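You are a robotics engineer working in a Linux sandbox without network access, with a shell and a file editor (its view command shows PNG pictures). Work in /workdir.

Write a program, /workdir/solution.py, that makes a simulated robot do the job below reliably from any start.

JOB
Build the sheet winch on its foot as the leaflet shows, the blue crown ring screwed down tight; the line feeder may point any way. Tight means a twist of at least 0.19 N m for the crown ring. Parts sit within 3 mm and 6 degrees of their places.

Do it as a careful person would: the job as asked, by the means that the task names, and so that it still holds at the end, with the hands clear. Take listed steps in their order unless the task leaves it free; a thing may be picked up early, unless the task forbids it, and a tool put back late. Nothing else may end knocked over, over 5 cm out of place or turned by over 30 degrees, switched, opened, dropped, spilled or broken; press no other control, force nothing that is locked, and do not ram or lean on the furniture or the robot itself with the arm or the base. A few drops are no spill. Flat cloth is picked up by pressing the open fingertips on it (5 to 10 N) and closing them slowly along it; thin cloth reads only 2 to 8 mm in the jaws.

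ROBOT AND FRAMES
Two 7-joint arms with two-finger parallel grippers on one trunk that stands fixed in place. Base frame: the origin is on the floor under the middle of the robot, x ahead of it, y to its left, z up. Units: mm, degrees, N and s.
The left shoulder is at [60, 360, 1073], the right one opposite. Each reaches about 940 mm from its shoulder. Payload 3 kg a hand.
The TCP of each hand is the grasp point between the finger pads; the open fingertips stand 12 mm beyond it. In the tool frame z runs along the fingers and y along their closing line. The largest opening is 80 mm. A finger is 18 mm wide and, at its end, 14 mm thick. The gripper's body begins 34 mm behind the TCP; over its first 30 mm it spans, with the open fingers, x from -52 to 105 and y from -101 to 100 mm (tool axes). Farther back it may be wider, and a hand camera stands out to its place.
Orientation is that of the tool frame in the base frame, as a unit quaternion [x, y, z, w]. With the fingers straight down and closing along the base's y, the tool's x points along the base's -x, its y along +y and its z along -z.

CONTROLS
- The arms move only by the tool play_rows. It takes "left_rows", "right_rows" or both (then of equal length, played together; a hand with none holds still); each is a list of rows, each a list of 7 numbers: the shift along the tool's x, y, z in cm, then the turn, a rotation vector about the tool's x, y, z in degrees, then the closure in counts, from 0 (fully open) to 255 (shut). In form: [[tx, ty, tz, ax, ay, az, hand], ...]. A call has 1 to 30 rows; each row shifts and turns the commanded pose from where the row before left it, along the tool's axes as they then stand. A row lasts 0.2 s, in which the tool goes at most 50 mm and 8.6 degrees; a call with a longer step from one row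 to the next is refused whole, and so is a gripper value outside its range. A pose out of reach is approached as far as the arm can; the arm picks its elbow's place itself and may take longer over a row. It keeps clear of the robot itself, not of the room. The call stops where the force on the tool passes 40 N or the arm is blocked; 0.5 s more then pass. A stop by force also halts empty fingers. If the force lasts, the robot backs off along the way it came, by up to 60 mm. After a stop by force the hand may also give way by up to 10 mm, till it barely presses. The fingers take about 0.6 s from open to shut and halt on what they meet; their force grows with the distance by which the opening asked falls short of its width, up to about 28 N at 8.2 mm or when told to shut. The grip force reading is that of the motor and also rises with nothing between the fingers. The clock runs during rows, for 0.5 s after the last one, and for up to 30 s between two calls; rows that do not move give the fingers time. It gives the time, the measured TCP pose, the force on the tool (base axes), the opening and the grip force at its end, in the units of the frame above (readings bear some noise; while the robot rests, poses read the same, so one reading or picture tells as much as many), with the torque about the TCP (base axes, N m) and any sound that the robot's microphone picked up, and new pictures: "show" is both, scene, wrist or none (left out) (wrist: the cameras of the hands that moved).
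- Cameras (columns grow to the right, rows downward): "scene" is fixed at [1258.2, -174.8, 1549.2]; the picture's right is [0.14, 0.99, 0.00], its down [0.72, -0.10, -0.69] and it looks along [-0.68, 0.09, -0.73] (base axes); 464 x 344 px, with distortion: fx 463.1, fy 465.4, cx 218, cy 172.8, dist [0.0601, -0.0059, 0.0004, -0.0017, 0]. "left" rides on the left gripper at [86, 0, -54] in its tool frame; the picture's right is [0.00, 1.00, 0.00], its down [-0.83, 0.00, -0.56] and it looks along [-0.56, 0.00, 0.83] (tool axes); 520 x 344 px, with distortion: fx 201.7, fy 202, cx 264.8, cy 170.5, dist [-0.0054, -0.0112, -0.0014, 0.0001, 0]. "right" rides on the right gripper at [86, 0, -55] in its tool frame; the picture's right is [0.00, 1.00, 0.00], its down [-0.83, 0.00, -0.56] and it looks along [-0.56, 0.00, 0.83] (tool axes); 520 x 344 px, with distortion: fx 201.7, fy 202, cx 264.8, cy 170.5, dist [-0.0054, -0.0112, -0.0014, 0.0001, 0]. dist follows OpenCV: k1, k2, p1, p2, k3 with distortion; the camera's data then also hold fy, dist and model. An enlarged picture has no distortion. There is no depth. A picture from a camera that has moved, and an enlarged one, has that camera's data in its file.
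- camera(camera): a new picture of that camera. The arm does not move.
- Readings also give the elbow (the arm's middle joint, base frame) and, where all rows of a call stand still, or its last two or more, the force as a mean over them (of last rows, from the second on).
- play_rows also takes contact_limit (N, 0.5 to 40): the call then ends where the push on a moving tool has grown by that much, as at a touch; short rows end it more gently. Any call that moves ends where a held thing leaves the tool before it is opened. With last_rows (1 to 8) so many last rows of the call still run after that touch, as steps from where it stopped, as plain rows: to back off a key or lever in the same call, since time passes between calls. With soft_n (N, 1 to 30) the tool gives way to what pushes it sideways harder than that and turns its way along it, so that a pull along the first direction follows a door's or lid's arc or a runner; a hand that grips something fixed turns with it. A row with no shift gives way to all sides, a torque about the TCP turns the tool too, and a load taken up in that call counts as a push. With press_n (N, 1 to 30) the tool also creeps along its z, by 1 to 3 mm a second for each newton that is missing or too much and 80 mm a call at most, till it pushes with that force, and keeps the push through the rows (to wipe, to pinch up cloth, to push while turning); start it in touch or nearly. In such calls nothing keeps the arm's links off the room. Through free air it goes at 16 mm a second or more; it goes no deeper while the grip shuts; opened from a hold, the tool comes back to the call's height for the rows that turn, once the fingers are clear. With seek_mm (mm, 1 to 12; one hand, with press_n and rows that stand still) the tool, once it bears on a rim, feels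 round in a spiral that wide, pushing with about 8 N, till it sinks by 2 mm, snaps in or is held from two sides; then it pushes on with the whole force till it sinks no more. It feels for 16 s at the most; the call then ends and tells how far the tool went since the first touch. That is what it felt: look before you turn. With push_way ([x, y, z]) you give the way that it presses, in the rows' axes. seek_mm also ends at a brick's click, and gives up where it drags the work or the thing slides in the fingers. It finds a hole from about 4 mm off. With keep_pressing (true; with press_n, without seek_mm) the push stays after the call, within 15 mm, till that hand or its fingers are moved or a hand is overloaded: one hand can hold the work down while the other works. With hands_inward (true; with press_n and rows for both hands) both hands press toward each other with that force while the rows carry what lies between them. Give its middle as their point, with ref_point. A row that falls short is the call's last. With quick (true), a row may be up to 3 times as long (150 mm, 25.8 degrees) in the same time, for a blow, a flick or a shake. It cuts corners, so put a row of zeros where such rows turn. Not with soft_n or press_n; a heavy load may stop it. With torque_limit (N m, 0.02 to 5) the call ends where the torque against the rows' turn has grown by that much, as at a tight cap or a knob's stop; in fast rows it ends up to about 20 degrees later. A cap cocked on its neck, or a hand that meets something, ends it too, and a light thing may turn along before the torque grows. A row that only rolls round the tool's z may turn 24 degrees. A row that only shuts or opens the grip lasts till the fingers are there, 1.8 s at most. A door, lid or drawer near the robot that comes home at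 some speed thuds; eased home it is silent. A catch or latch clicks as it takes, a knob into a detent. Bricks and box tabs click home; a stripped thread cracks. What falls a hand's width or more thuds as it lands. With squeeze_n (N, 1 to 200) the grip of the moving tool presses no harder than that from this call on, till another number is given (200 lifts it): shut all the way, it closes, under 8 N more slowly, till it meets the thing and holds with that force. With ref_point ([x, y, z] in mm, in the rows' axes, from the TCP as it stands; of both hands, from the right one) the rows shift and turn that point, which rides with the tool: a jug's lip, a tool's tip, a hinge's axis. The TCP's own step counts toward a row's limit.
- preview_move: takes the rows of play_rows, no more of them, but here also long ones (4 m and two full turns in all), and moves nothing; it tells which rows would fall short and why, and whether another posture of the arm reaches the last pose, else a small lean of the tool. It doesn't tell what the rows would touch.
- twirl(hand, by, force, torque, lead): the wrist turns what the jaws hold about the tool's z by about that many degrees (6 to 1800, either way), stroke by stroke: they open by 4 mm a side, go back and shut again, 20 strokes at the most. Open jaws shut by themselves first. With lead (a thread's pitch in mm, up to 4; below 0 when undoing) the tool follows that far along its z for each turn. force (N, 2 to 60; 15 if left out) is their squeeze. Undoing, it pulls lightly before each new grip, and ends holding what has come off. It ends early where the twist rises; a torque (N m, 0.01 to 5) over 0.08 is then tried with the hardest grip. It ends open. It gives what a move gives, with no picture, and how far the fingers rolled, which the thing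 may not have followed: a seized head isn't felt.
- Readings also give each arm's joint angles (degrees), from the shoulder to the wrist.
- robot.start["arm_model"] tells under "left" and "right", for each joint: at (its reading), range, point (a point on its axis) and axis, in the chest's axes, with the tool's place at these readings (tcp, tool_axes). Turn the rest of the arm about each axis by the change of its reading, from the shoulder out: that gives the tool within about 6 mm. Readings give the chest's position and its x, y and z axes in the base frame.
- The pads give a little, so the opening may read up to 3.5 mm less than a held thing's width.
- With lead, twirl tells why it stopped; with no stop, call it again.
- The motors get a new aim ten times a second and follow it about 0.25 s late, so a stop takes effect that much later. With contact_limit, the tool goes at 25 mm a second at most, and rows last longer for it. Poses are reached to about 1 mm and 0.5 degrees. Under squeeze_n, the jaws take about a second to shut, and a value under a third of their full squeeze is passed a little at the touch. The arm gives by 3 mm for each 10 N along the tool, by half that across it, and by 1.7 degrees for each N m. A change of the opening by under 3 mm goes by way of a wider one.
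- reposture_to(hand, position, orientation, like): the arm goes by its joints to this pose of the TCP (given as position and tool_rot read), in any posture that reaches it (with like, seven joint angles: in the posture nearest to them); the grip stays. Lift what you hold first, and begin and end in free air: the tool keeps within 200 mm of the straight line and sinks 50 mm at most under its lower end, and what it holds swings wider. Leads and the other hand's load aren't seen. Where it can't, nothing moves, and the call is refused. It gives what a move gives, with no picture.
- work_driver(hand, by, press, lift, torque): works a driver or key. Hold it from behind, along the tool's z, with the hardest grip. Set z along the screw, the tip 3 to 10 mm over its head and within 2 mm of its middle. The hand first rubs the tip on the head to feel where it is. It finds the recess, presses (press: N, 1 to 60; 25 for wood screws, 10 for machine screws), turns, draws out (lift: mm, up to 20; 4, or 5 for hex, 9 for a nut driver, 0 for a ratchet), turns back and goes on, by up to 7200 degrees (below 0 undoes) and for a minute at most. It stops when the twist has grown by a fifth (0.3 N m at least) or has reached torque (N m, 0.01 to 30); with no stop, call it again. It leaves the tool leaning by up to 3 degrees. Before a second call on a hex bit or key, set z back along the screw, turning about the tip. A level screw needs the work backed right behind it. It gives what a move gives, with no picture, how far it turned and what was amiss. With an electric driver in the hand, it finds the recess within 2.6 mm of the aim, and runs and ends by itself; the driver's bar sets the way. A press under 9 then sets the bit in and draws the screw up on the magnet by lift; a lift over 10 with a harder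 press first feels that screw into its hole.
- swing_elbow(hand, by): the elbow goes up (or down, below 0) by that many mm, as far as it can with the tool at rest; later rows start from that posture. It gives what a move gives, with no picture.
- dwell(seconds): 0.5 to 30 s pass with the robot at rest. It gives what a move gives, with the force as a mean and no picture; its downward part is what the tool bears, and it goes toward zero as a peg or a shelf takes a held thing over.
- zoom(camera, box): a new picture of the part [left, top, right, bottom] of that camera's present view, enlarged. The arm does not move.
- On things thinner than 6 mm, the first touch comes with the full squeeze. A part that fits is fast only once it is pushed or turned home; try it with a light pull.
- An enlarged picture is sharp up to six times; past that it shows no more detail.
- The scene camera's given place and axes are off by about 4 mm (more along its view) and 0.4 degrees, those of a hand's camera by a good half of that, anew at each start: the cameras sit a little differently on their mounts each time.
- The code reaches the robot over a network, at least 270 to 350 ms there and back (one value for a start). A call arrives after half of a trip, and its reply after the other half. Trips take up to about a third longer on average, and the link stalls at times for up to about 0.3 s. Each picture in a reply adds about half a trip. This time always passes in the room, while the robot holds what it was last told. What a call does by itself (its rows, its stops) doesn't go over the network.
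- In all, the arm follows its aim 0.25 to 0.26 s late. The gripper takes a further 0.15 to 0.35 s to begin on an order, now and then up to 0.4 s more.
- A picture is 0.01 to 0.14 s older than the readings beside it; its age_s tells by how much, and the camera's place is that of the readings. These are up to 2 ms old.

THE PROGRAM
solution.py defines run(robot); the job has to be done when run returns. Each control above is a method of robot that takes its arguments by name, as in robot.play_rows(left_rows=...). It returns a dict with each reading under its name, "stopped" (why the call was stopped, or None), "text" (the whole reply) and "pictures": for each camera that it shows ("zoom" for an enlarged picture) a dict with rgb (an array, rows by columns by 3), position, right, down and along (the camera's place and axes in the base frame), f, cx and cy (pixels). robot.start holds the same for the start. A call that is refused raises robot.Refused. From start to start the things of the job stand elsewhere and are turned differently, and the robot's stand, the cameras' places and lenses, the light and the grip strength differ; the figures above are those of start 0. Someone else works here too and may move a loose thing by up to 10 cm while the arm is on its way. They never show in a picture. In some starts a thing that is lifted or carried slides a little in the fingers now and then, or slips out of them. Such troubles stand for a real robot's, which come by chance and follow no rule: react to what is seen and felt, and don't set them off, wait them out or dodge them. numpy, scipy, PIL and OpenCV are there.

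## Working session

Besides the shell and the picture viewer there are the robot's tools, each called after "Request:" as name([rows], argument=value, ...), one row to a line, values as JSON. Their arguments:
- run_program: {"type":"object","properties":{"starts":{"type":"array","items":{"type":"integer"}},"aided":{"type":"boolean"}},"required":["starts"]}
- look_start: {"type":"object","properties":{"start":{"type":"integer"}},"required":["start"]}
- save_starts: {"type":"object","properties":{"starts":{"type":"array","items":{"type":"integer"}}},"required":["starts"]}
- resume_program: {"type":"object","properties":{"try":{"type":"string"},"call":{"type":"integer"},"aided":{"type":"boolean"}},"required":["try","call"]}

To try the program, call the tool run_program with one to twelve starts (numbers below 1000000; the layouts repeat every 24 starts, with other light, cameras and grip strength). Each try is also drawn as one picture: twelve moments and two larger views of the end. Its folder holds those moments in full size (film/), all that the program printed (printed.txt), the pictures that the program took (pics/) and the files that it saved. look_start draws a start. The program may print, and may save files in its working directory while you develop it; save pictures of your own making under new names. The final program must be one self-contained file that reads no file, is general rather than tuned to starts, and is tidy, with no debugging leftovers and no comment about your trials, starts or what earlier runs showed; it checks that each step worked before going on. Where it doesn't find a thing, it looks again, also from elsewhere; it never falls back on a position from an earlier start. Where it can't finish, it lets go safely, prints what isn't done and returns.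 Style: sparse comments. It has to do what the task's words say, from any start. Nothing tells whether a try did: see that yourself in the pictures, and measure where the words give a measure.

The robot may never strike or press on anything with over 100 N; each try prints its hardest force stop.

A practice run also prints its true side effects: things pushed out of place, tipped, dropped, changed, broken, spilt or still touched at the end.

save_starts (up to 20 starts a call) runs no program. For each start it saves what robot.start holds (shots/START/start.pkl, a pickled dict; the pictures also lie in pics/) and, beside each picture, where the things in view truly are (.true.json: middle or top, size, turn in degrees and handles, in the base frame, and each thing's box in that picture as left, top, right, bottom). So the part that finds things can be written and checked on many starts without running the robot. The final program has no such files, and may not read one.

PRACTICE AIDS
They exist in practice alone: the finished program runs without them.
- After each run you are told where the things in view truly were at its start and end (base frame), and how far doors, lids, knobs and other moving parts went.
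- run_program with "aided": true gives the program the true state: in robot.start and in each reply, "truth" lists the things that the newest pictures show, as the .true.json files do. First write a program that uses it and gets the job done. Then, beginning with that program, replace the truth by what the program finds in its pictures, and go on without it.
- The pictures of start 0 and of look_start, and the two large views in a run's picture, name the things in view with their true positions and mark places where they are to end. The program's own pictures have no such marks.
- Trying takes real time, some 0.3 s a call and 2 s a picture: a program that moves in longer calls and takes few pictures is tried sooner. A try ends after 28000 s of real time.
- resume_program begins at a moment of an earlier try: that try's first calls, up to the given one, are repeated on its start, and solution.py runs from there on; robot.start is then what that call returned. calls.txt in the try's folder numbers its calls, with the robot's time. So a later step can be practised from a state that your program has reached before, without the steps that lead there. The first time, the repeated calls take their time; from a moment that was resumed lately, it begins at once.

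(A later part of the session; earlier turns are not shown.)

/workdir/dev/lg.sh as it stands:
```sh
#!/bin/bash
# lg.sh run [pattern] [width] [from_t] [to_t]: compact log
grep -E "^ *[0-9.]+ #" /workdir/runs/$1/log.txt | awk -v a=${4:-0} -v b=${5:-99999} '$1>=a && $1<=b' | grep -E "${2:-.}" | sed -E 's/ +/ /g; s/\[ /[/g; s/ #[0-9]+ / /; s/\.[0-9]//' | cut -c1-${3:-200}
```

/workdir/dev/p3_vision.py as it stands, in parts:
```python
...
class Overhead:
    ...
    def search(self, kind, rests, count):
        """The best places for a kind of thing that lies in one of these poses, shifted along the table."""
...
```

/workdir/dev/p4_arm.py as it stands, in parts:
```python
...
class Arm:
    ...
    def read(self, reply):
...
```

```bash
cd /workdir; cat dev/p3_vision.py
```

```text
# ---------------------------------------------------------------- pictures

CAMERA = frame([85.6, 0, -54.6], spin([0, -34.2, 0]) @ spin([0, 0, 90]))
CONTRASTS = np.array([[0.5, 0.7, 0.4], [6, -6, 0], [1, 1, -2]])


def gradients(rgb, sigma):
    """Products of the colour gradient's x and y, summed over the contrasts."""
    tone = cv2.GaussianBlur(cv2.transform(np.log(rgb.astype(np.float32) + 20), CONTRASTS), (0, 0), sigma)
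    gx, gy = (cv2.Sobel(tone, -1, dx, 1 - dx, scale=sigma / 8) for dx in (1, 0))
    return [np.einsum("ijk,ijk->ij", a, b) for a, b in ((gx, gx), (gy, gy), (gx, gy))]


def edge_field(rgb, sigma):
    """Colour gradient at twice its angle, scaled so that any clean edge peaks near 1."""
    xx, yy, xy = gradients(rgb, sigma)
    peak = cv2.dilate(xx + yy, np.ones((2 * round(1.5 * sigma) + 1,) * 2)) + 0.06 ** 2
    return np.dstack([(xx - yy) / peak, 2 * xy / peak])


def edge_pattern(ways):
    """What the edge field holds on edges that run these ways."""
    x, y = unit(ways).T
    return np.c_[y * y - x * x, -2 * x * y].astype(np.float32)


def sample(image, pixels):
    return cv2.remap(image, pixels.astype(np.float32), None, cv2.INTER_LINEAR, borderMode=cv2.BORDER_REFLECT)


def hidden(points, eye, things):
    steps = np.minimum(np.cumsum(np.linspace(1.2, 10, 44)), norm(eye - points)[:, None])
    rays = points[:, None] + steps[..., None] * unit(eye - points)[:, None]
    return sum((thing.distance(rays, 1).min(1) < -0.15 for thing in things), np.zeros(len(points))) > 0


class Picture:
    def __init__(self, data, arm):
        self.arm, self.rgb, self.holding = arm, data["rgb"], bool(arm.held)
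        self.given = frame(data["position"], np.c_[data["right"], data["down"], data["along"]])
        self.lens = np.array([[data["f"], 0, data["cx"]], [0, data["f"], data["cy"]], [0, 0, 1]])
        self.tool = self.given @ inverse(CAMERA)
        self.pads = Thing(Pads(80 * (1 - arm.closure / 255)), self.tool)
        self.hand = Thing(Kind("hand", [box for box, _ in finger_boxes(arm.opening)], 101, 12), self.tool)
        self.fields = {}

    @property
    def pose(self):
        return self.given @ self.arm.mount_error

    def pixels(self, local):
        return self.lens[:2, 2] + self.lens[0, 0] * local[..., :2] / np.maximum(local[..., 2:], 1)

    def project(self, points):
        return self.pixels(apply(inverse(self.pose), points))

    def covers(self, points):
        pixels = self.project(points)
        return np.all((pixels > 3) & (pixels < np.array(self.rgb.shape[1::-1]) - 4), axis=-1)

    def field(self, blur):
        level = int(np.clip(round(np.log2(max(blur, 0.1)) + 1), 0, 5))
        if level not in self.fields:
            self.fields[level] = (cv2.GaussianBlur(self.field(0), (0, 0), 2.0 ** (level - 1)) if level
                                  else edge_field(self.rgb, 1.2))
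        return self.fields[level]

    def ground(self, origin=(0, 0)):
        """The map from millimetres on the bench to pixels."""
        return self.lens @ (inverse(self.pose) @ frame([*origin, TABLE]))[:3, [0, 1, 3]]

    def news(self, earlier):
        """A copy that keeps only the edges which an earlier picture from the same place lacks."""
        old = cv2.warpPerspective(earlier.rgb, earlier.ground() @ inverse(self.ground()), self.rgb.shape[1::-1],
                                  flags=cv2.INTER_LINEAR | cv2.WARP_INVERSE_MAP, borderMode=cv2.BORDER_REPLICATE)
        now, then = (np.sqrt(sum(gradients(rgb, 1.2)[:2])) for rgb in (self.rgb, old))
        gain = np.maximum(now - 1.5 * cv2.dilate(then, np.ones((3, 3))), 0)[..., None]
        return self.with_field(self.field(0) * gain / (gain + 0.03)).without([self.hand, earlier.hand])

    def without(self, things):
        """A copy that lacks the edges on and round these things."""
        keep = np.ones(self.rgb.shape[:2], np.uint8)
        for thing in things:
            for solid in thing.kind.solids:
                hull = cv2.convexHull(self.project(apply(thing.pose, solid.edges(9000 * UP)[:, :3])).astype(np.int32))
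                cv2.fillConvexPoly(keep, hull, 0)
                cv2.polylines(keep, [hull], True, 0, 10)
        return self.with_field(self.field(0) * keep[..., None])

    def with_field(self, edges):
        picture = copy(self)
        picture.fields = {0: edges}
        return picture


class Outline:
    """The edges of a thing that a picture should show."""

    def __init__(self, picture, thing, screens=()):
        self.picture = picture
        eye = picture.pose[:3, 3]
        edges = thing.edges(eye, picture.holding)
        edges = edges[picture.covers(apply(thing.pose, edges[:, :3]))]
        edges = edges[~hidden(apply(thing.pose, edges[:, :3]), eye, screens)]
        self.points, self.weight = edges[:, :3], edges[:, 6].sum()
        ends = [picture.project(apply(thing.pose, self.points + share * edges[:, 3:6])) for share in (0, 1)]
        self.pattern = edge_pattern(ends[1] - ends[0]) * edges[:, 6:].astype(np.float32)
        self.scale = picture.lens[0, 0] / norm(thing.place - eye)

    def score(self, poses, blur=0, mounts=None):
        camera = self.picture.pose if mounts is None else self.picture.given @ mounts
        local = apply((inverse(camera) @ poses).astype(np.float32), self.points.astype(np.float32))
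        seen = sample(self.picture.field(blur * self.scale), self.picture.pixels(local))
        return seen.reshape(len(seen), -1) @ self.pattern.ravel()


def outlines(pictures, thing, others=()):
    rim = thing.rim()
    lines = [Outline(picture, thing, [thing, picture.hand, *others]) for picture in pictures
             if picture.covers(rim).sum() > 8]
    return [line for line in lines if line.weight > 8]


def climb(score, spread, blur, rounds, count):
    """Cross-entropy search round zero for the highest score(values, blur); the blur shrinks as it goes."""
    random = np.random.default_rng(0)
    free = np.flatnonzero(spread)
    mean, cover = np.zeros(len(free)), np.diag(np.square(spread, dtype=float)[free])
    values, bound = np.zeros((count, len(spread))), 3 * np.asarray(spread)[free]
    for width in np.geomspace(blur, 0.1, rounds):
        values[:, free] = np.clip(random.multivariate_normal(mean, cover, count), -bound, bound)
        values[0, free] = mean
        best = values[np.argsort(-score(values, width))[:count // 8]][:, free]
        cover = 0.3 * cover + 0.7 * (best - mean).T @ (best - mean) / len(best)
        mean = best.mean(0)
    values[0, free] = mean
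    return values[0]


def nudge(values):
    return frame(values[..., :3], spin(values[..., 3:6]))


def refine(thing, pictures, spread, others=(), about=None, rounds=10):
    """Fits a thing's edges, shifting and turning it in the frame `about` by some `spread` (mm, degrees)."""
    about = frame(thing.centre) if about is None else about
    lines = outlines(pictures, thing, others)
    if not lines:
        return Thing(thing.kind, thing.pose)
    weight, start = sum(line.weight for line in lines), inverse(about) @ thing.pose
    spread = np.array(spread, float)

    def score(values, blur):
        poses = about @ nudge(values) @ start
        return (sum(line.score(poses, blur) for line in lines) / weight
                - 0.001 * np.sum((values / np.maximum(spread, 1e-6)) ** 2, 1))

    values = climb(score, spread, 0.6 * spread[:3].max(), rounds, 40 * np.count_nonzero(spread))
    pose = about @ nudge(values) @ start
    return Thing(thing.kind, pose, float(sum(line.score(pose[None])[0] for line in lines) / weight))


def calibrate(arm, foot, pictures, finger_pictures):
    """Fits the camera's place on its mount and the foot's place together."""
    fingers = [Outline(picture, picture.pads) for picture in finger_pictures]
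    spread = np.array([2.5, 2.5, 2.5, 0.3, 0.3, 0.3, 3, 3, 0, 0, 0, 2])
    for share in (1, 0.3):
        lines = outlines(pictures, foot)
        weight, mount = sum(line.weight for line in lines), arm.mount_error
        before = np.r_[mount[:3, 3], rotation_vector(mount[:3, :3])]

        def score(values, blur):
            poses, mounts = foot.pose @ nudge(values[:, 6:]), nudge(before + values[:, :6])
            return (sum(line.score(poses, blur, mounts) for line in lines) / weight
                    + sum(line.score(line.picture.pads.pose, blur, mounts) / line.weight for line in fingers) / 6
                    - 0.001 * np.sum(((before + values[:, :6]) / spread[:6]) ** 2, 1))

        values = climb(score, share * spread, 2.5 * share, 20, 300)
        arm.mount_error = nudge(before + values[:6])
        foot = Thing(foot.kind, foot.pose @ nudge(values[6:]), float(sum(
            line.score(foot.pose @ nudge(values[None, 6:]))[0] for line in lines) / weight))
    return foot


def off_colour(thing, pictures, others=()):
    """How far the colour of a thing's face lies outside the bounds of its kind."""
    face = thing.face()
    around = np.vstack([circle(min(thing.kind.radius, 90) + gap, TABLE, *thing.place[:2]) for gap in (12, 25, 40)])
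    found = []
    for picture in pictures:
        shown = picture.covers(face)
        if shown.sum() > 8:
            shown &= ~hidden(face + UP, picture.pose[:3, 3], [picture.hand, *others])
        if shown.sum() > 8:
            own, table = (np.median(np.log(sample(picture.rgb, picture.project(points)[None])[0] + 10.0), axis=0)
                          for points in (face[shown], around))
            found.append([own[0] - own[1], own[2] - own[1], (own - table).mean()])
    if not found:
        return 1.0
    colour = np.median(found, axis=0)
    return float(np.abs(colour - np.clip(colour, *np.transpose(thing.kind.colours))) @ [1, 1, 0.4])


def sunk(thing, others):
    """Whether a thing would take up the room of another."""
    rim = thing.rim()
    rim = np.vstack([rim, (rim + rim.mean(0)) / 2])
    return any(np.mean(other.distance(rim, 1) < -1.5) > 0.1 for other in others)


def clashes(thing, others):
    return any(norm((thing.place - other.place)[:2]) < 11 for other in others) or sunk(thing, others)


class Overhead:
    """The edges in several views, laid over each other on level planes with cells of 2 mm."""

    def __init__(self, pictures, centre, half):
        self.pictures, self.corner, self.size = pictures, np.array(centre[:2]) - half, half
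        self.views, self.planes = {}, {}
        for picture in pictures:
            warp = picture.ground(self.corner - 0.5)
            layers = np.dstack([picture.rgb, np.pad(np.full(np.array(picture.rgb.shape[:2]) - 6, 1, np.uint8), 3)])
            layers = cv2.warpPerspective(layers, warp, (2 * half, 2 * half), borderMode=cv2.BORDER_REPLICATE,
                                         flags=cv2.INTER_LINEAR | cv2.WARP_INVERSE_MAP)
            left, top, width, height = cv2.boundingRect(layers[..., 3].copy())
            if min(width, height) > 8:
                window = np.s_[top:top + height, left:left + width]
                field = np.zeros((2 * half, 2 * half, 3), np.float32)
                field[window] = np.dstack([edge_field(layers[window][..., :3], 1.0), np.ones((height, width))])
                field[window] *= layers[window][..., 3:]
                eye = tuple(picture.pose[:3, 3].round())
                self.views[eye] = self.views.get(eye, 0) + cv2.resize(field, (half, half), interpolation=cv2.INTER_AREA)
        for field in self.views.values():
            field /= np.maximum(field[..., 2:], 1)

    def plane(self, z):
        z = 3 * round(z / 3)
        if z not in self.planes:
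            total = np.zeros((self.size, self.size, 3), np.float32)
            for eye, field in self.views.items():
                scale = (eye[2] - TABLE) / (eye[2] - z)
                warp = np.c_[scale * np.eye(2), (1 - scale) * (eye[:2] - self.corner) / 2]
                total += cv2.warpAffine(field, warp, total.shape[:2], flags=cv2.INTER_LINEAR | cv2.WARP_INVERSE_MAP)
            self.planes[z] = [total[..., i] / (total[..., 2] + 0.5) for i in (0, 1)]
        return self.planes[z]

    def search(self, kind, rests, count):
        """The best places for a kind of thing that lies in one of these poses, shifted along the table."""
        best, which = np.zeros((self.size, self.size), np.float32), np.zeros((self.size, self.size), int)
        for index, rest in enumerate(rests):
            edges = Thing(kind, rest).edges(9000 * UP)
            points = apply(rest, edges[:, :3])
            keep = np.flatnonzero((edges[:, 6] == 1) & (points[:, 2] < TABLE + 150))
            keep = keep[~hidden(points[keep], 9000 * UP, [Thing(kind, rest)])]
            keep = keep[::1 + len(keep) // 70]
            total = np.zeros_like(best)
            for point, pattern in zip(points[keep], edge_pattern(edges[keep, 3:6] @ rest[:2, :3].T)):
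                shift = np.round(point[1::-1] / 2).astype(int)
                source, target = (tuple(slice(max(s, 0), max(self.size + min(s, 0), 0)) for s in way) for way in (shift, -shift))
                for plane, share in zip(self.plane(point[2]), pattern):
                    cv2.scaleAdd(plane[source], float(share / len(keep)), total[target], total[target])
            which[total > best] = index
            best = np.maximum(best, total)
        peaks = np.argwhere((best == cv2.dilate(best, np.ones((9, 9)))) & (best > 0.03))
        peaks = peaks[np.argsort(-best[tuple(peaks.T)])[:count]]
        return [Thing(kind, shifted(rests[which[row, column]], [*self.corner + 2 * np.array([column, row]), 0]),
                      float(best[row, column])) for row, column in peaks]

    def find(self, kind, rests, count, others, plausible=lambda guess: True):
        """Up to `count` fits for a kind of thing, the surest first."""
        guesses = (guess for guess in self.search(FEEDER_RING if kind is FEEDER else kind, rests, 80)
                   if plausible(guess) and not clashes(Thing(guess.kind, shifted(guess.pose, 8 * UP * (kind is FEEDER))), others)
                   and off_colour(guess, self.pictures, others) < 0.12)
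        fits = [fit_feeder(guess, self.pictures, others, 6) if kind is FEEDER else
                refine(guess, self.pictures, [2, 2, 0, 0, 0, yaw_spread(guess)], others, rounds=6)
                for guess in islice(guesses, count)]
        found = []
        for fit in sorted(fits, key=lambda fit: 2 * off_colour(fit, self.pictures, others) - fit.match):
            if fit.match > 0.2 and not clashes(fit, found):
                found.append(fit)
        return found


def newness(spots, news):
    """For each spot, how many new edges lie round it."""
    total = np.zeros(len(spots))
    for picture in news:
        shown = picture.covers(spots)
        columns, rows = picture.project(spots[shown]).astype(int).T
        total[shown] += cv2.GaussianBlur(norm(picture.field(0)), (0, 0), 8)[rows, columns]
    return total


def hunt(kind, spot, views, news, others):
    """The best fit for a part that may lie any way near a spot, or None."""
    shape = FEEDER_RING if kind is FEEDER else kind
    size = np.hypot(shape.radius, shape.height / 2)
    step, reach, angle = np.clip(size / 9, 2.5, 6), 16 + 0.8 * size, np.clip(400 / size, 6, 15)
    lifts = max(spot[2] - TABLE - 30, 0) + np.arange(0, 36, 7)
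    offsets = grid(np.arange(-reach, reach, step), np.arange(-reach, reach, step), lifts) + spot * [1, 1, 0]
    pitches = {SHAFT: (62, 71, 80, 88.5), DRUM: range(0, 121, 12)}.get(kind, range(0, 91, 15))
    guesses = []
    for pitch in pitches:
        for rest in laid(shape, pitch, circling(1 + int(360 / angle * np.sin(np.radians(pitch))))):
            lines, poses = outlines(views + news, Thing(shape, shifted(rest, offsets.mean(0)))), shifted(rest, offsets)
            scores = sum((line.score(poses, 0.6 * step) for line in lines), np.zeros(len(poses)))
            guesses.append(Thing(shape, poses[scores.argmax()], scores.max() / sum([line.weight for line in lines], 1)))
    guesses.sort(key=lambda guess: -guess.match)
    fits = [(fit_feeder if kind is FEEDER else fit_round)(guess, views, others) for guess in guesses[:6]]
    found = []
    for fit in fits:
        if fit.match > 0.25 and not sunk(fit, others) and off_colour(fit, views, others) < 0.15:
            new = refine(fit, news, [0.5, 0.5, 0, 0, 0, 0], others, rounds=4).match
            found += [Thing(kind, fit.pose, fit.match + new)] * (new > 0.14 or fit.match > 0.45)
    return max(found, key=lambda fit: fit.match, default=None)


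def yaw_spread(thing):
    if thing.kind in PARTS and slant(thing.pose) < 1:
        return 0
    return min(100 / norm(thing.rim() - thing.centre).max(), 6)


def circling(count):
    return np.arange(count) * 360 / count


RING_RESTS = np.concatenate([laid(FEEDER_RING, pitch, circling(count), np.arange(0, 42 - pitch / 2, 6))
                             for pitch, count in ((0, 1), (20, 8), (36, 12))])


def fit_round(guess, pictures, others):
    """Fits a round part in any pose, but prefers one that is flat or on its side on a level face."""
    kind = guess.kind
    free = guess
    for share in (1, 0.4):
        free = refine(free, pictures, share * np.r_[2, 2, 3, np.full(3, min(200 / kind.height, 7))], others)
    axis = free.pose[:3, 2] * (np.sign(free.pose[2, 2]) if kind in REVERSIBLE else 1)
    yaw, pitch = np.degrees([np.arctan2(axis[1], axis[0]), np.arccos(np.clip(axis[2], -1, 1))])
    lift = free.rim()[:, 2].min() - TABLE
    level = LEVELS[np.abs(LEVELS - lift).argmin()]
    free, flat = (Thing(kind, shifted(laid(kind, angle, [yaw], [z])[0], free.centre * [1, 1, 0]), free.match)
                  for angle, z in ((pitch, max(lift, 0)), (side_pitch(kind) * (pitch > 45), level)))
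    flat = refine(flat, pictures, [1.5, 1.5, 0, 0, 0, yaw_spread(flat) / 2], others)
    return flat if flat.match > free.match - 0.06 else free


def fit_feeder(guess, pictures, others, rounds=10):
    """Fits the feeder's ring, then finds the arm and the leg that belong to it, either way up."""
    ring = guess.pose if guess.pose[2, 2] > 0 else guess.pose @ overturn(FEEDER)
    ring = refine(Thing(FEEDER_RING, ring), pictures, [2, 2, 3, 7, 7, 7 * guess.lying], others, rounds=rounds)
    bar = Kind("bar", FEEDER.solids[1:2], 47, 8)
    starts = [guess.pose] * (guess.kind is FEEDER)
    for face in (np.eye(4), overturn(FEEDER)):
        poses = ring.pose @ turn("z", circling(60)) @ face
        scores = np.zeros(len(poses))
        for first in range(0, len(poses), 5):
            for line in outlines(pictures, Thing(bar, poses[first + 2]), [ring]):
                scores[first:first + 5] += line.score(poses[first:first + 5], 1)
        starts.append(poses[scores.argmax()])
    fits = [refine(Thing(FEEDER, pose), pictures, [1, 1, 1, 3, 3, 4], others, frame(pose[:3, 3]), rounds) for pose in starts]
    return max(fits, key=lambda fit: fit.match - 0.01 * min(abs(hover_gap(fit, others)), 10))


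def hover_gap(feeder, others):
    """Gap between the feeder's outer end and what lies under it."""
    end = apply(feeder.pose, grid([42, 46], [-6, 6], [-22, 8]))
    return min(end[:, 2].min() - TABLE, *(other.distance(end, 30).min() for other in others))
```

```bash
cd /workdir; bash dev/lg.sh 024_start25 "seen|> (take|recover|study|find_moved)|< (look_in|plan_as|lower|study)|!!|hunt.*-> |FAULT|REFUSED|newness" 220 0 900 | head -70
```

```text
 0 > recover 
 94 > study gear@[383.3 -172.3 725. ] tilt0 m0.33, 0.35 
 113 < study () cpu0
 113 > study line feeder@[483.4 -45.4 732.3] tilt18 m0.59, 0.35 
 128 < study (line feeder@[483.4 -45.8 733.1] tilt18 m0.62) cpu1
 168 > study gear@[383.1 -172.1 725. ] tilt0 m0.32, 0.35 
 187 < study () cpu0
 226 > study gear@[384. -170.2 725. ] tilt0 m0.33, 0.35 
 245 < study () cpu0
 245 seen leaf(622,261 t0 m63) bloc(570,-122 t0 m51) hous(987,11 t0 m50) shaf(580,-123 t0 m53) drum(814,150 t0 m54) jaw(840,-3 t0 m56) ring(751,-91 t0 m68) spac(416,80 t0 m64) ring(341,-30 t0 m63) gear(329,87 t0 m38) fee
 245 > take gear pin@[777. 8. 725.] tilt0 m0.56, pick(right w10 play10 [771. 6.8 752.4][-168. 0. 20.] c2) 
 273 < look_in_hand 1.87 cpu0
 281 < lower True cpu0
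 291 > take gear pin@[478.6 104.8 725. ] tilt0 m0.49, pick(left w10 play10 [484.7 104.8 752.4][0. 0. 20.] c2) 
 319 < look_in_hand 0.11 cpu0
 325 < lower True cpu0
 335 > take gear@[328.9 87.3 725. ] tilt0 m0.38, pick(left w37 play10 [333.5 83.2 741.9][-42. 0. 20.] c2) 
 359 < look_in_hand 0.49 cpu0
 365 < lower True cpu0
 374 < plan_aside (pick(left w42 play10 [487. -44.2 748. ][-112. 10. -5.] c4), [455.4 185.1 732. ][-160. 0. 160.]) cpu3
 374 > take line feeder@[483.4 -45.8 733.1] tilt18 m0.62, pick(left w42 play10 [487. -44.2 748. ][-112. 10. -5.] c4) 
 399 < look_in_hand 0.86 cpu0
 406 > study line feeder@[455.1 187.5 732. ] tilt19 m0.00 
 421 < study (line feeder@[456.2 187.4 733. ] tilt18 m0.64) cpu1
 421 !! advance Trouble('the gear is not in sight') truth: feed[443, 180, 730] t20
 421 > recover 
 474 > find_moved list 
 474 newness [438. 158.5 737. ] 0.84
 494 hunt ov042 gear [438. 158.5 737. ] -> None None cpu21 truth: feed[443, 180, 730] t20
 494 newness [474. 158.5 737. ] 0.22
 529 hunt ov043 gear [474. 158.5 737. ] -> None None cpu14 truth: feed[443, 180, 730] t20
 529 newness [576. 32.5 737. ] 0.18
 557 hunt ov044 gear [576. 32.5 737. ] -> None None cpu11 truth: feed[443, 180, 730] t20
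 557 newness [570. 14.5 767. ] 0.13
 584 hunt ov045 gear [606. -129.5 737. ] -> None None cpu18 truth: feed[443, 180, 730] t20
 584 newness [570. 14.5 767. ] 0.13
 615 hunt ov046 gear [504. -129.5 737. ] -> None None cpu12 truth: feed[443, 180, 730] t20
 615 newness [570. 14.5 767. ] 0.13
 640 hunt ov047 gear [570. 14.5 767. ] -> None None cpu11 truth: feed[443, 180, 730] t20
 640 > study gear@[382.9 -172.5 725. ] tilt0 m0.33, 0.35 
 667 < study () cpu0
 706 > study gear@[383.2 -172.1 725. ] tilt0 m0.32, 0.35 
 725 < study () cpu0
 764 > study gear@[383.8 -170.5 725. ] tilt0 m0.35, 0.35 
 783 < study () cpu1
 783 seen leaf(622,261 t0 m63) bloc(570,-122 t0 m51) hous(987,11 t0 m50) shaf(580,-123 t0 m53) drum(814,150 t0 m54) jaw(840,-3 t0 m56) ring(751,-91 t0 m68) spac(416,80 t0 m64) ring(341,-30 t0 m63) cage(418,-22 t0 m50) ca
 783 !! advance Trouble('the gear is not in sight') truth: feed[443, 180, 730] t20
 783 > recover 
 824 > find_moved list 
 824 newness [438. 158.5 737. ] 0.87
 841 hunt ov057 gear [438. 158.5 737. ] -> None None cpu19 truth: feed[443, 180, 730] t20
 841 newness [474. 158.5 737. ] 0.23
 874 hunt ov058 gear [474. 158.5 737. ] -> None None cpu14 truth: feed[443, 180, 730] t20
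 874 newness [576. 32.5 737. ] 0.17
```

```bash
cd /workdir; bash dev/lg.sh 024_start29 "seen|> (take|recover|shove|make_way)|< (look_in|plan_as|lower|study)|!!|hunt.*-> [a-z]|FAULT|REFUSED" 200 0 1500 | head -110
```

```text
 0 > recover 
 112 < study (line feeder@[623.3 -22. 733.2] tilt179 m0.57) cpu1
 112 seen leaf(504,73 t0 m35) bloc(573,-58 t0 m52) hous(710,-387 t0 m43) shaf(573,-68 t0 m54) drum(822,-189 t0 m54) jaw(669,-207 t0 m56) ring(530,-250 t0 m60) spac(856,300 t0 m57) ring(663,147 t0 m73)
 112 > take gear pin@[792.8 138. 725. ] tilt0 m0.52, pick(left w10 play10 [794.7 143.9 752.4][72. 0. 20.] c3) 
 141 REFUSED reposture_to it found no way there; nothing moved {'hand': 'left', 'position': [745.9, -51.8, 949.8], 'orientation': [0.9, 0.4, 0.2, -0.1], 'like': [35.1, 55.9, 0.0, 52.0, -20.7, 69.8, -9
 154 < look_in_hand 0.87 cpu0
 161 < lower True cpu0
 171 > take gear pin@[555.1 242.8 725. ] tilt0 m0.49, pick(left w10 play10 [562.8 241.1 752.6][-12. 0. 50.] c9) 
 187 FAULT gear pin 0.8 [712.6 39.3 907. ]
 189 REFUSED reposture_to it found no way there; nothing moved {'hand': 'left', 'position': [712.1, 39.2, 906.8], 'orientation': [0.1, 0.9, 0.0, -0.4], 'like': [23.0, 58.8, 0.0, 51.0, 10.0, 110.5, 12.
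 197 !! advance Trouble('the left arm fell short') truth: pin[634, 70, 888] t8 feed[620, -8, 740] t180
 197 > recover 
 203 < look_in_hand 2.46 cpu0
 274 hunt ov011 gear pin [606.1 210.7 737. ] -> gear pin@[607.5 208.5 725. ] tilt0 m0.89 [607.5 208.5 738.7] cpu8 truth: feed[620, -8, 740] t180
 274 seen leaf(504,73 t0 m35) bloc(573,-58 t0 m52) hous(710,-387 t0 m43) shaf(573,-68 t0 m54) drum(822,-189 t0 m54) jaw(669,-207 t0 m56) ring(530,-250 t0 m60) spac(856,300 t0 m57) ring(663,147 t0 m73)
 274 > shove gear pin@[607.5 208.5 725. ] tilt0 m0.89 
 304 > recover 
 371 hunt ov012 gear pin [606.1 192.7 737. ] -> gear pin@[603.8 205.8 729.9] tilt90 m0.72 [595.9 194.6 730. ] cpu7 truth: pin[596, 194, 730] t90 feed[620, -8, 740] t180
 371 seen leaf(504,73 t0 m35) bloc(573,-58 t0 m52) hous(710,-387 t0 m43) shaf(573,-68 t0 m54) drum(822,-189 t0 m54) jaw(669,-207 t0 m56) ring(530,-250 t0 m60) spac(856,300 t0 m57) ring(663,147 t0 m73)
 371 > make_way gear pin@[603.8 205.8 729.9] tilt90 m0.72 {'wanted': True}
 371 < plan_aside (pick(left w37 play10 [567.8 167.1 742.1][24. 0. 50.] c13), [670.2 238.7 725. ][60. 0. 180.]) cpu0
 371 > take gear@[560.6 163.9 725. ] tilt0 m0.48, pick(left w37 play10 [567.8 167.1 742.1][24. 0. 50.] c13) 
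 405 < look_in_hand 2.36 cpu0
 426 < study (gear@[670.9 239.2 725. ] tilt0 m0.46) cpu0
 426 > make_way gear pin@[603.8 205.8 729.9] tilt90 m0.72 {'wanted': True}
 426 < plan_aside (pick(left w27 play10 [596.1 194.7 740.3][-35. 0. 36.] c28), [782.5 152. 729.9][80. 0. 90.]) cpu1
 426 > take gear pin@[603.8 205.8 729.9] tilt90 m0.72, pick(left w27 play10 [596.1 194.7 740.3][-35. 0. 36.] c28) 
 454 < look_in_hand 6.61 cpu0
 454 !! hover Trouble('the gear pin cannot reach its place as it is held') truth: pin[780, 139, 749] t90 feed[620, -8, 740] t180
 454 > recover 
 465 < look_in_hand 0.98 cpu0
 537 hunt ov024 gear pin [588.1 198.7 737. ] -> gear pin@[582. 189.1 729.9] tilt90 m0.71 [589.4 200.6 730. ] cpu7 truth: pin[590, 200, 730] t90 feed[620, -8, 740] t180
 537 seen leaf(504,73 t0 m35) bloc(573,-58 t0 m52) hous(710,-387 t0 m43) shaf(573,-68 t0 m54) drum(822,-189 t0 m54) jaw(669,-207 t0 m56) ring(530,-250 t0 m60) spac(856,300 t0 m57) ring(663,147 t0 m73)
 537 > make_way gear pin@[582. 189.1 729.9] tilt90 m0.71 {'wanted': True}
 537 < plan_aside (pick(left w27 play10 [589.4 200.4 740.3][-33. 0. 36.] c39), [782.5 152. 729.9][80. 0. 90.]) cpu1
 537 > take gear pin@[582. 189.1 729.9] tilt90 m0.71, pick(left w27 play10 [589.4 200.4 740.3][-33. 0. 36.] c39) 
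 572 < look_in_hand 0.77 cpu0
 595 < study (gear pin@[775.6 124.3 729.9] tilt90 m0.38) cpu0
 595 > take gear pin@[775.6 124.3 729.9] tilt90 m0.38, pick(left w10 play10 [775.7 148. 741.1][-90. -0. -32.] c5) 
 613 REFUSED reposture_to it found no way there; nothing moved {'hand': 'left', 'position': [753.0, 38.1, 924.8], 'orientation': [-0.6, 0.7, -0.3, -0.4], 'like': [13.4, 51.5, 0.0, 70.8, 62.8, 72.4, 62
 625 < look_in_hand 1.64 cpu0
 630 < lower True cpu0
 642 > take gear@[670.9 239.2 725. ] tilt0 m0.46, pick(left w37 play10 [677. 238.9 741.9][-3. 0. 20.] c3) 
 662 !! hover Trouble('the left arm stopped: stopped in row 6 (left hand): the held thing left the tool; the commanded pose is now the measured one') truth: feed[620, -8, 740] t180
 662 > recover 
 723 hunt ov036 gear [660.1 252.7 737. ] -> gear@[678.4 257.8 725. ] tilt0 m0.85 [678.4 257.8 732.1] cpu15 truth: feed[620, -8, 740] t180
 723 seen leaf(504,73 t0 m35) bloc(573,-58 t0 m52) hous(710,-387 t0 m43) shaf(573,-68 t0 m54) drum(822,-189 t0 m54) jaw(669,-207 t0 m56) ring(530,-250 t0 m60) spac(856,300 t0 m57) ring(663,147 t0 m73)
 723 > take gear@[852.5 221.5 725. ] tilt0 m0.46, pick(left w37 play10 [846.5 222.7 741.9][168. 0. 20.] c2) 
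 759 !! hover Trouble('the left arm stopped: stopped (left hand): the held thing left the tool; the commanded pose is now the measured one') truth: feed[620, -8, 740] t180
 759 > recover 
 832 hunt ov041 gear [828.1 186.7 737. ] -> gear@[848.6 193.5 725. ] tilt0 m0.86 [848.6 193.5 732.1] cpu18 truth: feed[620, -8, 740] t180
 832 seen leaf(504,73 t0 m35) bloc(573,-58 t0 m52) hous(710,-387 t0 m43) shaf(573,-68 t0 m54) drum(822,-189 t0 m54) jaw(669,-207 t0 m56) ring(530,-250 t0 m60) spac(856,300 t0 m57) ring(663,147 t0 m73)
 832 > take gear@[848.6 193.5 725. ] tilt0 m0.86, pick(left w37 play10 [842.5 192.2 741.9][-168. 0. 20.] c2) 
 873 < look_in_hand 0.61 cpu0
 879 < lower True cpu0
 888 > take gear@[678.4 257.8 725. ] tilt0 m0.85, pick(left w37 play10 [683.3 264. 742.1][51. 0. 50.] c11) 
 912 < look_in_hand 1.96 cpu0
 917 < lower True cpu0
 928 > take thrust ring@[662.9 147.1 725. ] tilt0 m0.73, pick(left w50 play10 [665.6 148.3 741.7][24. -0. 25.] c3) 
 949 < look_in_hand 3.02 cpu0
 956 < lower False cpu0
 956 < look_in_hand 2.16 cpu0
 963 < lower True cpu0
 972 > take roller cage@[747.3 206.7 725. ] tilt0 m0.48, pick(left w40 play10 [747.9 207.8 744.4][60. 0. 10.] c1) 
 993 < look_in_hand 0.90 cpu0
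1003 < lower True cpu0
1012 > take bearing spacer@[856.2 299.7 725. ] tilt0 m0.57, pick(left w37 play10 [855.1 303. 741.9][108. 0. 30.] c4) 
1032 < look_in_hand 0.48 cpu0
1039 < lower True cpu0
1047 > take roller cage@[604.9 289.8 725. ] tilt0 m0.41, pick(left w40 play10 [609.2 292.9 745.6][36. 0. 50.] c9) 
1065 !! take Trouble('the left arm stopped: stopped in row 4 (left hand): the held thing left the tool; the commanded pose is now the measured one') truth: pin[751, 27, 751] t2 pin[751, -47, 751] t4 f
1065 > recover 
1132 hunt ov081 roller cage [618.1 264.7 737. ] -> roller cage@[608.9 280. 725. ] tilt0 m0.63 [608.9 279.9 736. ] cpu18 truth: pin[751, 27, 751] t2 pin[751, -47, 751] t4 feed[620, -8, 740] t180
1132 seen leaf(504,73 t0 m35) bloc(573,-58 t0 m52) hous(710,-387 t0 m43) shaf(573,-68 t0 m54) drum(822,-189 t0 m54) jaw(669,-207 t0 m56) ring(530,-250 t0 m60) feed(623,-22 t179 m57) cage(609,280 t0 m6
1132 > take roller cage@[608.9 280. 725. ] tilt0 m0.63, pick(left w40 play10 [612.7 276.2 745.6][-45. 0. 50.] c10) 
1176 < look_in_hand 1.32 cpu0
1184 < lower True cpu0
1194 > take drum@[822.3 -188.8 725. ] tilt0 m0.54, pick(right w56 play10 [822.3 -194.2 795.6][-90. 0. 50.] c10) 
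1223 < look_in_hand 0.72 cpu0
1233 < lower True cpu0
1242 > take tailing jaw@[668.6 -207.1 725. ] tilt0 m0.56, pick(right w44 play10 [671.3 -208.3 759.2][-24. 0. 25.] c3) 
1250 !! take Trouble('the tailing jaw is not where it was') truth: pin[751, 27, 751] t2 pin[751, -47, 751] t4 feed[620, -8, 740] t180
1250 > recover 
1265 < study () cpu0
1332 hunt ov094 tailing jaw [708.1 -251.3 737. ] -> tailing jaw@[738.1 -275.9 725. ] tilt0 m1.08 [738.1 -275.9 738.4] cpu23 truth: pin[751, 27, 751] t2 pin[751, -47, 751] t4 feed[620, -8, 740] t180
1332 seen leaf(504,73 t0 m35) bloc(573,-58 t0 m52) hous(710,-387 t0 m43) shaf(573,-68 t0 m54) ring(530,-250 t0 m60) feed(623,-22 t179 m57) jaw(738,-276 t0 m108)
1332 > take tailing jaw@[738.1 -275.9 725. ] tilt0 m1.08, pick(right w44 play10 [738.6 -274.8 757.9][67. 0. 10.] c3) 
1378 < look_in_hand 0.53 cpu0
1385 < lower True cpu0
1393 > make_way line feeder@[623.3 -22. 733.2] tilt179 m0.57 {'wanted': True}
1393 > shove line feeder@[623.3 -22. 733.2] tilt179 m0.57 
1423 !! make_way Trouble('no grip suits the line feeder') truth: pin[751, 27, 751] t2 pin[751, -47, 751] t4 feed[620, -10, 740] t180
1423 > recover 
```

```bash
cd /workdir; cat dev/vt.py dev/rl.py dev/t29.py dev/mont.py dev/ed.py; bash dev/lg.sh 024_start25 "~ ov" 120 0 250 | head -40
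```

```text
import sys,time; sys.path.insert(0,'/workdir/dev')
from data import *
for f in ('p1_base','p2_shapes','p3_vision'): exec(compile(open('/workdir/dev/%s.py'%f).read(),f,'exec'))
np.set_printoptions(precision=2,suppress=True,linewidth=200)
class FA:
    def __init__(s,side): s.side=side; s.mount_error=np.eye(4); s.opening=80; s.closure=0; s.pose=np.eye(4); s.held=None
def pics(L,key,arms):
    out=[]
    for e in L[key]:
        a=arms[e['side']]; a.pose=e['pose']; a.opening=e['opening']; out.append(Picture(e['pic'],a))
    return out
def overlay(p,things,k=1,others=(),crop=None):
    im=cv2.resize(np.ascontiguousarray(p.rgb),None,fx=k,fy=k,interpolation=cv2.INTER_CUBIC); allp=[]
    for t in things:
        o=Outline(p,t,[t,p.hand]+[x for x in others if x is not t]); uv=(p.project(apply(t.pose,o.points))+.5)*k-.5
        for (u,v),w in zip(uv,norm(o.pattern)): cv2.circle(im,(int(u*4),int(v*4)),4,(255,0,255) if w>.5 else (0,255,255),-1,cv2.LINE_AA,2)
        allp.append(uv)
    if crop:
        uv=np.vstack(allp)
        if len(uv):
            lo=np.maximum(uv.min(0)-crop,0).astype(int); hi=(uv.max(0)+crop).astype(int); im=im[lo[1]:hi[1],lo[0]:hi[0]]
    return im
def mont(ims,cols,w,h=None,labels=None,out='/workdir/tmp/m.png'):
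    montage([np.zeros((h or int(w*.66),w,3),np.uint8)]*0+[pad(i,w,h or int(w*.66)) for i in ims],cols,w,out,labels)
def pad(im,w,h):
    k=min(w/im.shape[1],h/im.shape[0]); r=cv2.resize(im,(max(1,int(im.shape[1]*k)),max(1,int(im.shape[0]*k))),interpolation=cv2.INTER_AREA if k<1 else cv2.INTER_CUBIC)
    o=np.zeros((h,w,3),np.uint8); o[:r.shape[0],:r.shape[1]]=r; return o
def cal_all(starts=None,show=False):
    out={}
    for s in starts or logs():
        L=load(s); arms={k:FA(k) for k in('right','left')}; P=pics(L,'calib',arms)
        for k,a in arms.items():
            ps=[p for p in P if p.arm is a]
            f=calibrate(a,Thing(FOOT,frame([*(L['foot'][:2] if s!=6 else (610,150)),TABLE])@turn('z',90.*(s in(5,10,15)))),ps)
            if show: print(s,k[0],len(ps),f.place[:2],rotation_vector(f.pose[:3,:3])[2].round(1),round(f.match,2),a.mount_error[:3,3],rotation_vector(a.mount_error[:3,:3]))
            out[s,k]=(a.mount_error,f.pose)
    pickle.dump(out,open('/workdir/tmp/cal.pkl','wb')); return out
def loaded(s):
    C=pickle.load(open('/workdir/tmp/cal.pkl','rb')); L=load(s); arms={k:FA(k) for k in('right','left')}
    for k in arms: arms[k].mount_error=C[s,k][0]; arms[k].foot=Thing(FOOT,C[s,k][1])
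    return L,arms
def circ(r,z,x=0,y=0,n=48):
    a=np.linspace(0,2*np.pi,n,endpoint=False); o=np.c_[np.cos(a),np.sin(a),0*a]
    return np.array([x,y,z])+r*o, np.c_[-o[:,1],o[:,0],0*a], o
def line(a,b,o,n=20):
    p=np.linspace(a,b,n+2)[1:-1]; return p,np.tile(unit(np.array(b,float)-a),(n,1)),np.tile(np.array(o,float),(n,1))
def scan(views,edge,da=np.arange(-3,3.01,.1),db=np.arange(-4,4.01,.25),way2=UP,top=2):
    """views: (picture, thing). returns peaks of (d_out, d_z, score)"""
    P,T,O=edge; G=grid(da,db); S=np.zeros(len(G)); n=0
    for p,t in views:
        W=apply(t.pose,P); eye=p.pose[:3,3]; ok=p.covers(W)&~hidden(W+2.5*unit(eye-W),eye,[t,p.hand])
        if ok.sum()<3: continue
        pat=edge_pattern(p.project(apply(t.pose,P+T))-p.project(W))[ok]
        Q=P[ok][None]+G[:,0,None,None]*O[ok][None]+G[:,1,None,None]*np.array(way2)
        S+=sample(p.field(0),p.project(apply(t.pose,Q.reshape(-1,3))).reshape(len(G),-1,2)).reshape(len(G),-1)@pat.ravel(); n+=ok.sum()
    S=(S/max(n,1)).reshape(len(da),len(db)).astype(np.float32); pk=np.flatnonzero((S==cv2.dilate(S,np.ones((5,5)))).ravel()); pk=pk[np.argsort(-S.ravel()[pk])][:top]
    return ' | '.join('%+.2f %+.2f (%.2f)'%(*G[i],S.ravel()[i]) for i in pk)
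NAMES={'gear pin':PIN,'winch gear':GEAR,'roller cage':CAGE,'thrust ring':THRUST,'bearing spacer':SPACER,'winch drum':DRUM,'tailing jaw':JAW,'drive shaft':SHAFT,'crown ring':CROWN,'winch parts block':BLOCK,'pump housing':PUMP,'line feeder':FEEDER}
def truths(L):
    T={}
    for t in L['start']['truth']+L['truth']:
        if not any(n==t['name'] and norm(np.array(c)-t['centre'])<6 for n,c in T): T[t['name'],tuple(t['centre'])]=t
    return list(T.values())
def true_thing(t):
    k=NAMES[t['name']]; return Thing(k,frame([*t['centre'][:2],729 if k is SHAFT else TABLE])@turn('z',float(t['yaw'])))
KINDS={k.name:k for k in (PIN,GEAR,THRUST,CAGE,SPACER,DRUM,JAW,FEEDER,SHAFT,CROWN,FOOT,BLOCK,PUMP,LEAFLET)}
def ov(path):
    d=pickle.load(open(path,'rb')); P=[]
    for e in d['pics']:
        a=FA(e['side']); a.pose=e['tool']; a.opening=e['opening']; a.mount_error=e['mount']; g=e['given']; K=e['lens']
        P.append(Picture(dict(rgb=cv2.imdecode(e['jpg'],1),position=g[:3,3],right=g[:3,0],down=g[:3,1],along=g[:3,2],f=K[0,0],cx=K[0,2],cy=K[1,2]),a))
    d['P']=P; d['thing']=Thing(KINDS.get(d['kind']),d['result']); d['things']=[Thing(KINDS[n],p) for n,p in d['others'] if n in KINDS]
    return d
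def hv(path):
    d=ov(path); N=[]
    for e in d['news']:
        a=FA(e['side']); a.opening=e['opening']; a.mount_error=e['mount']; g=e['given']; K=e['lens']
        p=Picture(dict(rgb=cv2.imdecode(e['jpg'],1),position=g[:3,3],right=g[:3,0],down=g[:3,1],along=g[:3,2],f=K[0,0],cx=K[0,2],cy=K[1,2]),a); p.fields={0:e['field'].astype(np.float32)}; N.append(p)
    d['N']=N; return d
def around(p,t,show=True,k=3,m=20,others=()):
    uv=p.project(t.rim()); lo=np.maximum(uv.min(0)-m,0).astype(int); hi=(uv.max(0)+m).astype(int)
    return overlay(p,[t]*show,k,others)[k*lo[1]:k*hi[1],k*lo[0]:k*hi[0]]
# loads pictures of a run: Run('021_start3').surveys() -> list of 16 Pictures each; .pics(a,b) by call number
exec(open('/workdir/dev/vt.py').read())
import json,os
class Run:
    def __init__(s,name):
        s.dir='/workdir/runs/%s/'%name; s.log=open(s.dir+'log.txt').read().split('\n'); s.arms={k:FA(k) for k in('right','left')}
        for l in s.log:
            m=re.search(r'cal (\w+) foot@\[(.*?)\].*?\[(.*?)\] \[(.*?)\]',l)
            if m:
                f=lambda i:np.array(m.group(i).split(),float); a=s.arms[m.group(1)]; a.mount_error=nudge(np.r_[f(3),f(4)/10]); a.foot=Thing(FOOT,frame(f(2))@turn('z',90.*(abs(f(2)[0]-750)<20)))
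        s.foot=s.arms['right'].foot
        s.side={}; s.open={}
        for l in open(s.dir+'joints.txt'):
            w=l.split(); s.side[int(w[1][1:])]={'l':'left','r':'right'}[w[2]]
        files=sorted(int(f[:-10]) for f in os.listdir(s.dir+'pics') if f.endswith('zoom.json'))
        s.zooms=[int(l.split()[0]) for l in open(s.dir+'calls.txt') if l.split()[-1]=='zoom']; s.file=dict(zip(s.zooms,files)); s.nf=(len(files),len(s.zooms))
    def pic(s,n,opening=80):
        d=json.load(open(s.dir+'pics/%03d_zoom.json'%s.file[n])); d['rgb']=cv2.imread(s.dir+'pics/%03d_zoom.png'%s.file[n])[:,:,::-1].copy()
        a=s.arms[s.side[max(k for k in s.side if k<n)]]; a.opening=opening; p=Picture(d,a); p.n=n; return p
    def calls(s,pat): return [int(re.search(r'#(\d+)',l).group(1)) for l in s.log if re.search(pat,l)]
    def after(s,n,k): return [s.pic(z) for z in [z for z in s.zooms if z>n][:k]]
    def surveys(s,k=99): return [s.after(n,24) for n in s.calls('> survey')[:k]]
def crop(p,P,r=30,k=3):
    uv=p.project(np.array([P],float))[0]; sc=p.lens[0,0]/norm(p.pose[:3,3]-P); h=int(r*sc)
    return cv2.getRectSubPix(np.ascontiguousarray(p.rgb),(2*h,2*h),(float(uv[0]),float(uv[1])))
exec(open('/workdir/dev/vt.py').read())
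import glob
ims=[];lab=[]
for a in sys.argv[1:]:
    r,n=a.split(':'); d=ov('/workdir/runs/%s/ov%03d.pkl'%(r,int(n))); p=d['P'][0]; t=d['thing']; s=Thing(t.kind,d['start'])
    uv=p.project(np.vstack([s.rim(),t.rim()])); lo=np.maximum(uv.min(0)-25,0).astype(int); hi=(uv.max(0)+25).astype(int); k=3
    for th in ([],[s],[t]):
        ims.append(overlay(p,th,k)[k*lo[1]:k*hi[1],k*lo[0]:k*hi[0]]); lab.append(a)
mont(ims,6,300,330,lab)
import sys,cv2,numpy as np,glob
# usage: mont.py cols scale files...
cols=int(sys.argv[1]); sc=float(sys.argv[2]); fs=sys.argv[3:]
W,H=int(520*sc),int(344*sc)
ims=[]
for f in fs:
    im=cv2.imread(f); k=min(W/im.shape[1],H/im.shape[0])
    im=cv2.resize(im,(int(im.shape[1]*k),int(im.shape[0]*k)),interpolation=cv2.INTER_CUBIC if k>1 else cv2.INTER_AREA)
    o=np.zeros((H,W,3),np.uint8); o[:im.shape[0],:im.shape[1]]=im
    lab='/'.join([p for p in f.split('/') if p not in('runs','pics','shots','tmp')])
    cv2.putText(o,lab,(3,12),0,0.4,(0,0,0),3); cv2.putText(o,lab,(3,12),0,0.4,(0,255,255),1)
    ims.append(o)
while len(ims)%cols: ims.append(np.zeros((H,W,3),np.uint8))
cv2.imwrite('/workdir/tmp/m.png',np.vstack([np.hstack(ims[i:i+cols]) for i in range(0,len(ims),cols)]))
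def sub(f,a,b,n=1):
    f='/workdir/dev/'+{'1':'p1_base','2':'p2_shapes','3':'p3_vision','4':'p4_arm','5':'p5_plan','6':'p6_job'}.get(f,f)+'.py'
    s=open(f).read(); assert a in s,(f,a); open(f,'w').write(s.replace(a,b) if n==0 else s.replace(a,b,n))
def between(f,a,b,new):
    f='/workdir/dev/'+{'1':'p1_base','2':'p2_shapes','3':'p3_vision','4':'p4_arm','5':'p5_plan','6':'p6_job'}.get(f,f)+'.py'
    s=open(f).read(); i=s.index(a); j=s.index(b,i+1) if b else len(s); open(f,'w').write(s[:i]+new+s[j:])
 113 ~ ov001 gear@[383.3 -172.1 724.6] tilt0 m0.32 moved [0. 0.2 -0.4]
 113 ~ ov002 gear@[383.3 -172. 724.5] tilt0 m0.33 moved [0. 0. -0.1]
 113 ~ ov003 gear@[383.3 -171.9 725. ] tilt0 m0.32 moved [0. 0.1 0. ]
 128 ~ ov004 line feeder@[483.4 -45.8 733.1] tilt18 m0.62 moved [-0. -0.4 0.8]
 128 ~ ov005 line feeder@[483.4 -45.8 733.1] tilt18 m0.62 moved [0.1 0. -0.1]
 128 ~ ov006 line feeder@[485.6 -44.4 740.9] tilt160 m0.56 moved [0.1 0.1 0.1]
 187 ~ ov007 gear@[383.3 -172.1 724.1] tilt0 m0.35 moved [0.2 0.1 -0.9]
 187 ~ ov008 gear@[383.3 -172.1 724.2] tilt0 m0.35 moved [-0. 0. 0.1]
 187 ~ ov009 gear@[383.5 -171.9 725. ] tilt0 m0.34 moved [0.2 0.2 0. ]
 245 ~ ov010 gear@[383.3 -172. 724.4] tilt0 m0.34 moved [-0.7 -1.8 -0.6]
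 245 ~ ov011 gear@[383.3 -172.1 724.4] tilt0 m0.34 moved [0. -0. 0.]
 245 ~ ov012 gear@[383.3 -171.9 725. ] tilt0 m0.34 moved [0.1 0.1 0. ]
```

```bash
cd /workdir; ls tmp; python3 dev/t29.py 024_start25:3 024_start25:9 2>&1 | tail -3
```

```text
a.png
a.txt
b.txt
cal.pkl
e.py
feed.pkl
foot.pkl
grip.pkl
m.png
m0.png
m1.png
m2.png
m_021_start3.png
m_021_start6.png
o1
o2
o3
o4
q.py
```

View /workdir/tmp/m.png

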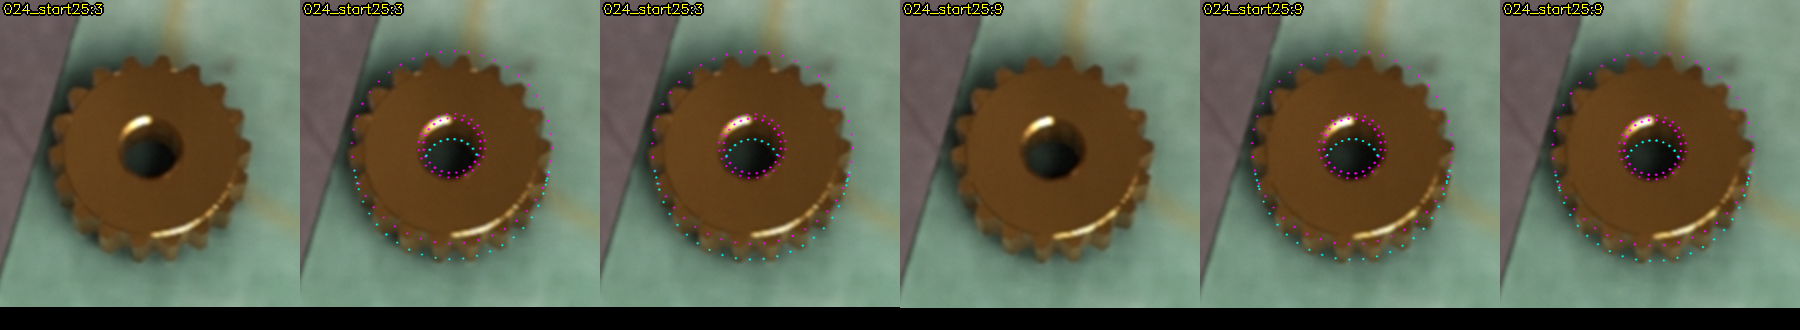

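```bash
cd /workdir; cat > dev/t39.py <<'E'
import re,glob,collections,numpy as np
S=collections.defaultdict(list); T=collections.defaultdict(list)
for f in sorted(glob.glob('/workdir/runs/02[1-9]_start*/log.txt')):
    L=open(f).read().split('\n')
    s=[l for l in L if ' seen ' in l][:1]
    for l in s:
        for n,x,y,t,m in re.findall(r'(\w+)\((-?\d+),(-?\d+) t(\d+) m(\d+)\)',l): S[n].append(int(m))
        print(f.split('/')[3],re.findall(r'(?:leaf|bloc|hous)\(.*?\)',l)) if 'leaf(' in l and int(re.search(r'leaf\(.*?m(\d+)',l).group(1))<50 else 0
    for i,l in enumerate(L):
        m=re.search(r'> take (.*?)@',l)
        if m:
            for k in L[i:i+12]:
                q=re.search(r'~ ov\d+ (.*?)@.* m(\d\.\d+)',k)
                if q: T[q.group(1)].append(round(100*float(q.group(2)))); break
for D in (S,T):
    for k,v in D.items(): print(k,len(v),np.percentile(v,[0,5,20,50,100]))
E
python3 dev/t39.py
```

```text
023_start18 ['leaf(503,71 t0 m34)', 'bloc(578,35 t0 m55)', 'hous(710,-385 t0 m48)']
024_start29 ['leaf(504,73 t0 m35)', 'bloc(573,-58 t0 m52)', 'hous(710,-387 t0 m43)']
024_start34 ['leaf(504,-350 t0 m38)', 'bloc(601,-4 t0 m55)', 'hous(711,-385 t0 m40)']
leaf 36 [34.   37.25 62.   66.   81.  ]
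bloc 36 [45. 45. 50. 52. 64.]
hous 36 [39. 40. 42. 45. 52.]
drum 36 [43.  45.  50.  53.5 63. ]
jaw 36 [47.   48.75 53.   55.5  60.  ]
ring 72 [37.   54.75 62.   66.5  83.  ]
spac 36 [48.  57.  59.  63.5 70. ]
gear 71 [35. 37. 41. 47. 65.]
cage 72 [37.   40.55 43.2  49.5  67.  ]
shaf 36 [39.  41.5 47.  51.  63. ]
pin 72 [36.   38.55 43.   49.   67.  ]
feed 35 [45. 46. 52. 58. 64.]
gear pin 113 [ 0.  33.8 44.4 55.  82. ]
gear 52 [ 7.   33.55 37.4  42.   49.  ]
thrust ring 20 [ 2.  66.6 73.  75.  80. ]
roller cage 40 [ 2.   47.25 51.   53.   68.  ]
bearing spacer 19 [ 1.  55.9 64.6 71.  76. ]
drum 23 [53.  55.  56.8 60.  66. ]
tailing jaw 25 [ 2.  30.2 36.  51.  61. ]
line feeder 42 [44.   44.05 47.4  58.5  69.  ]
drive shaft 12 [47.   50.85 55.   60.   67.  ]
crown ring 12 [58.   58.55 62.   66.5  71.  ]
```

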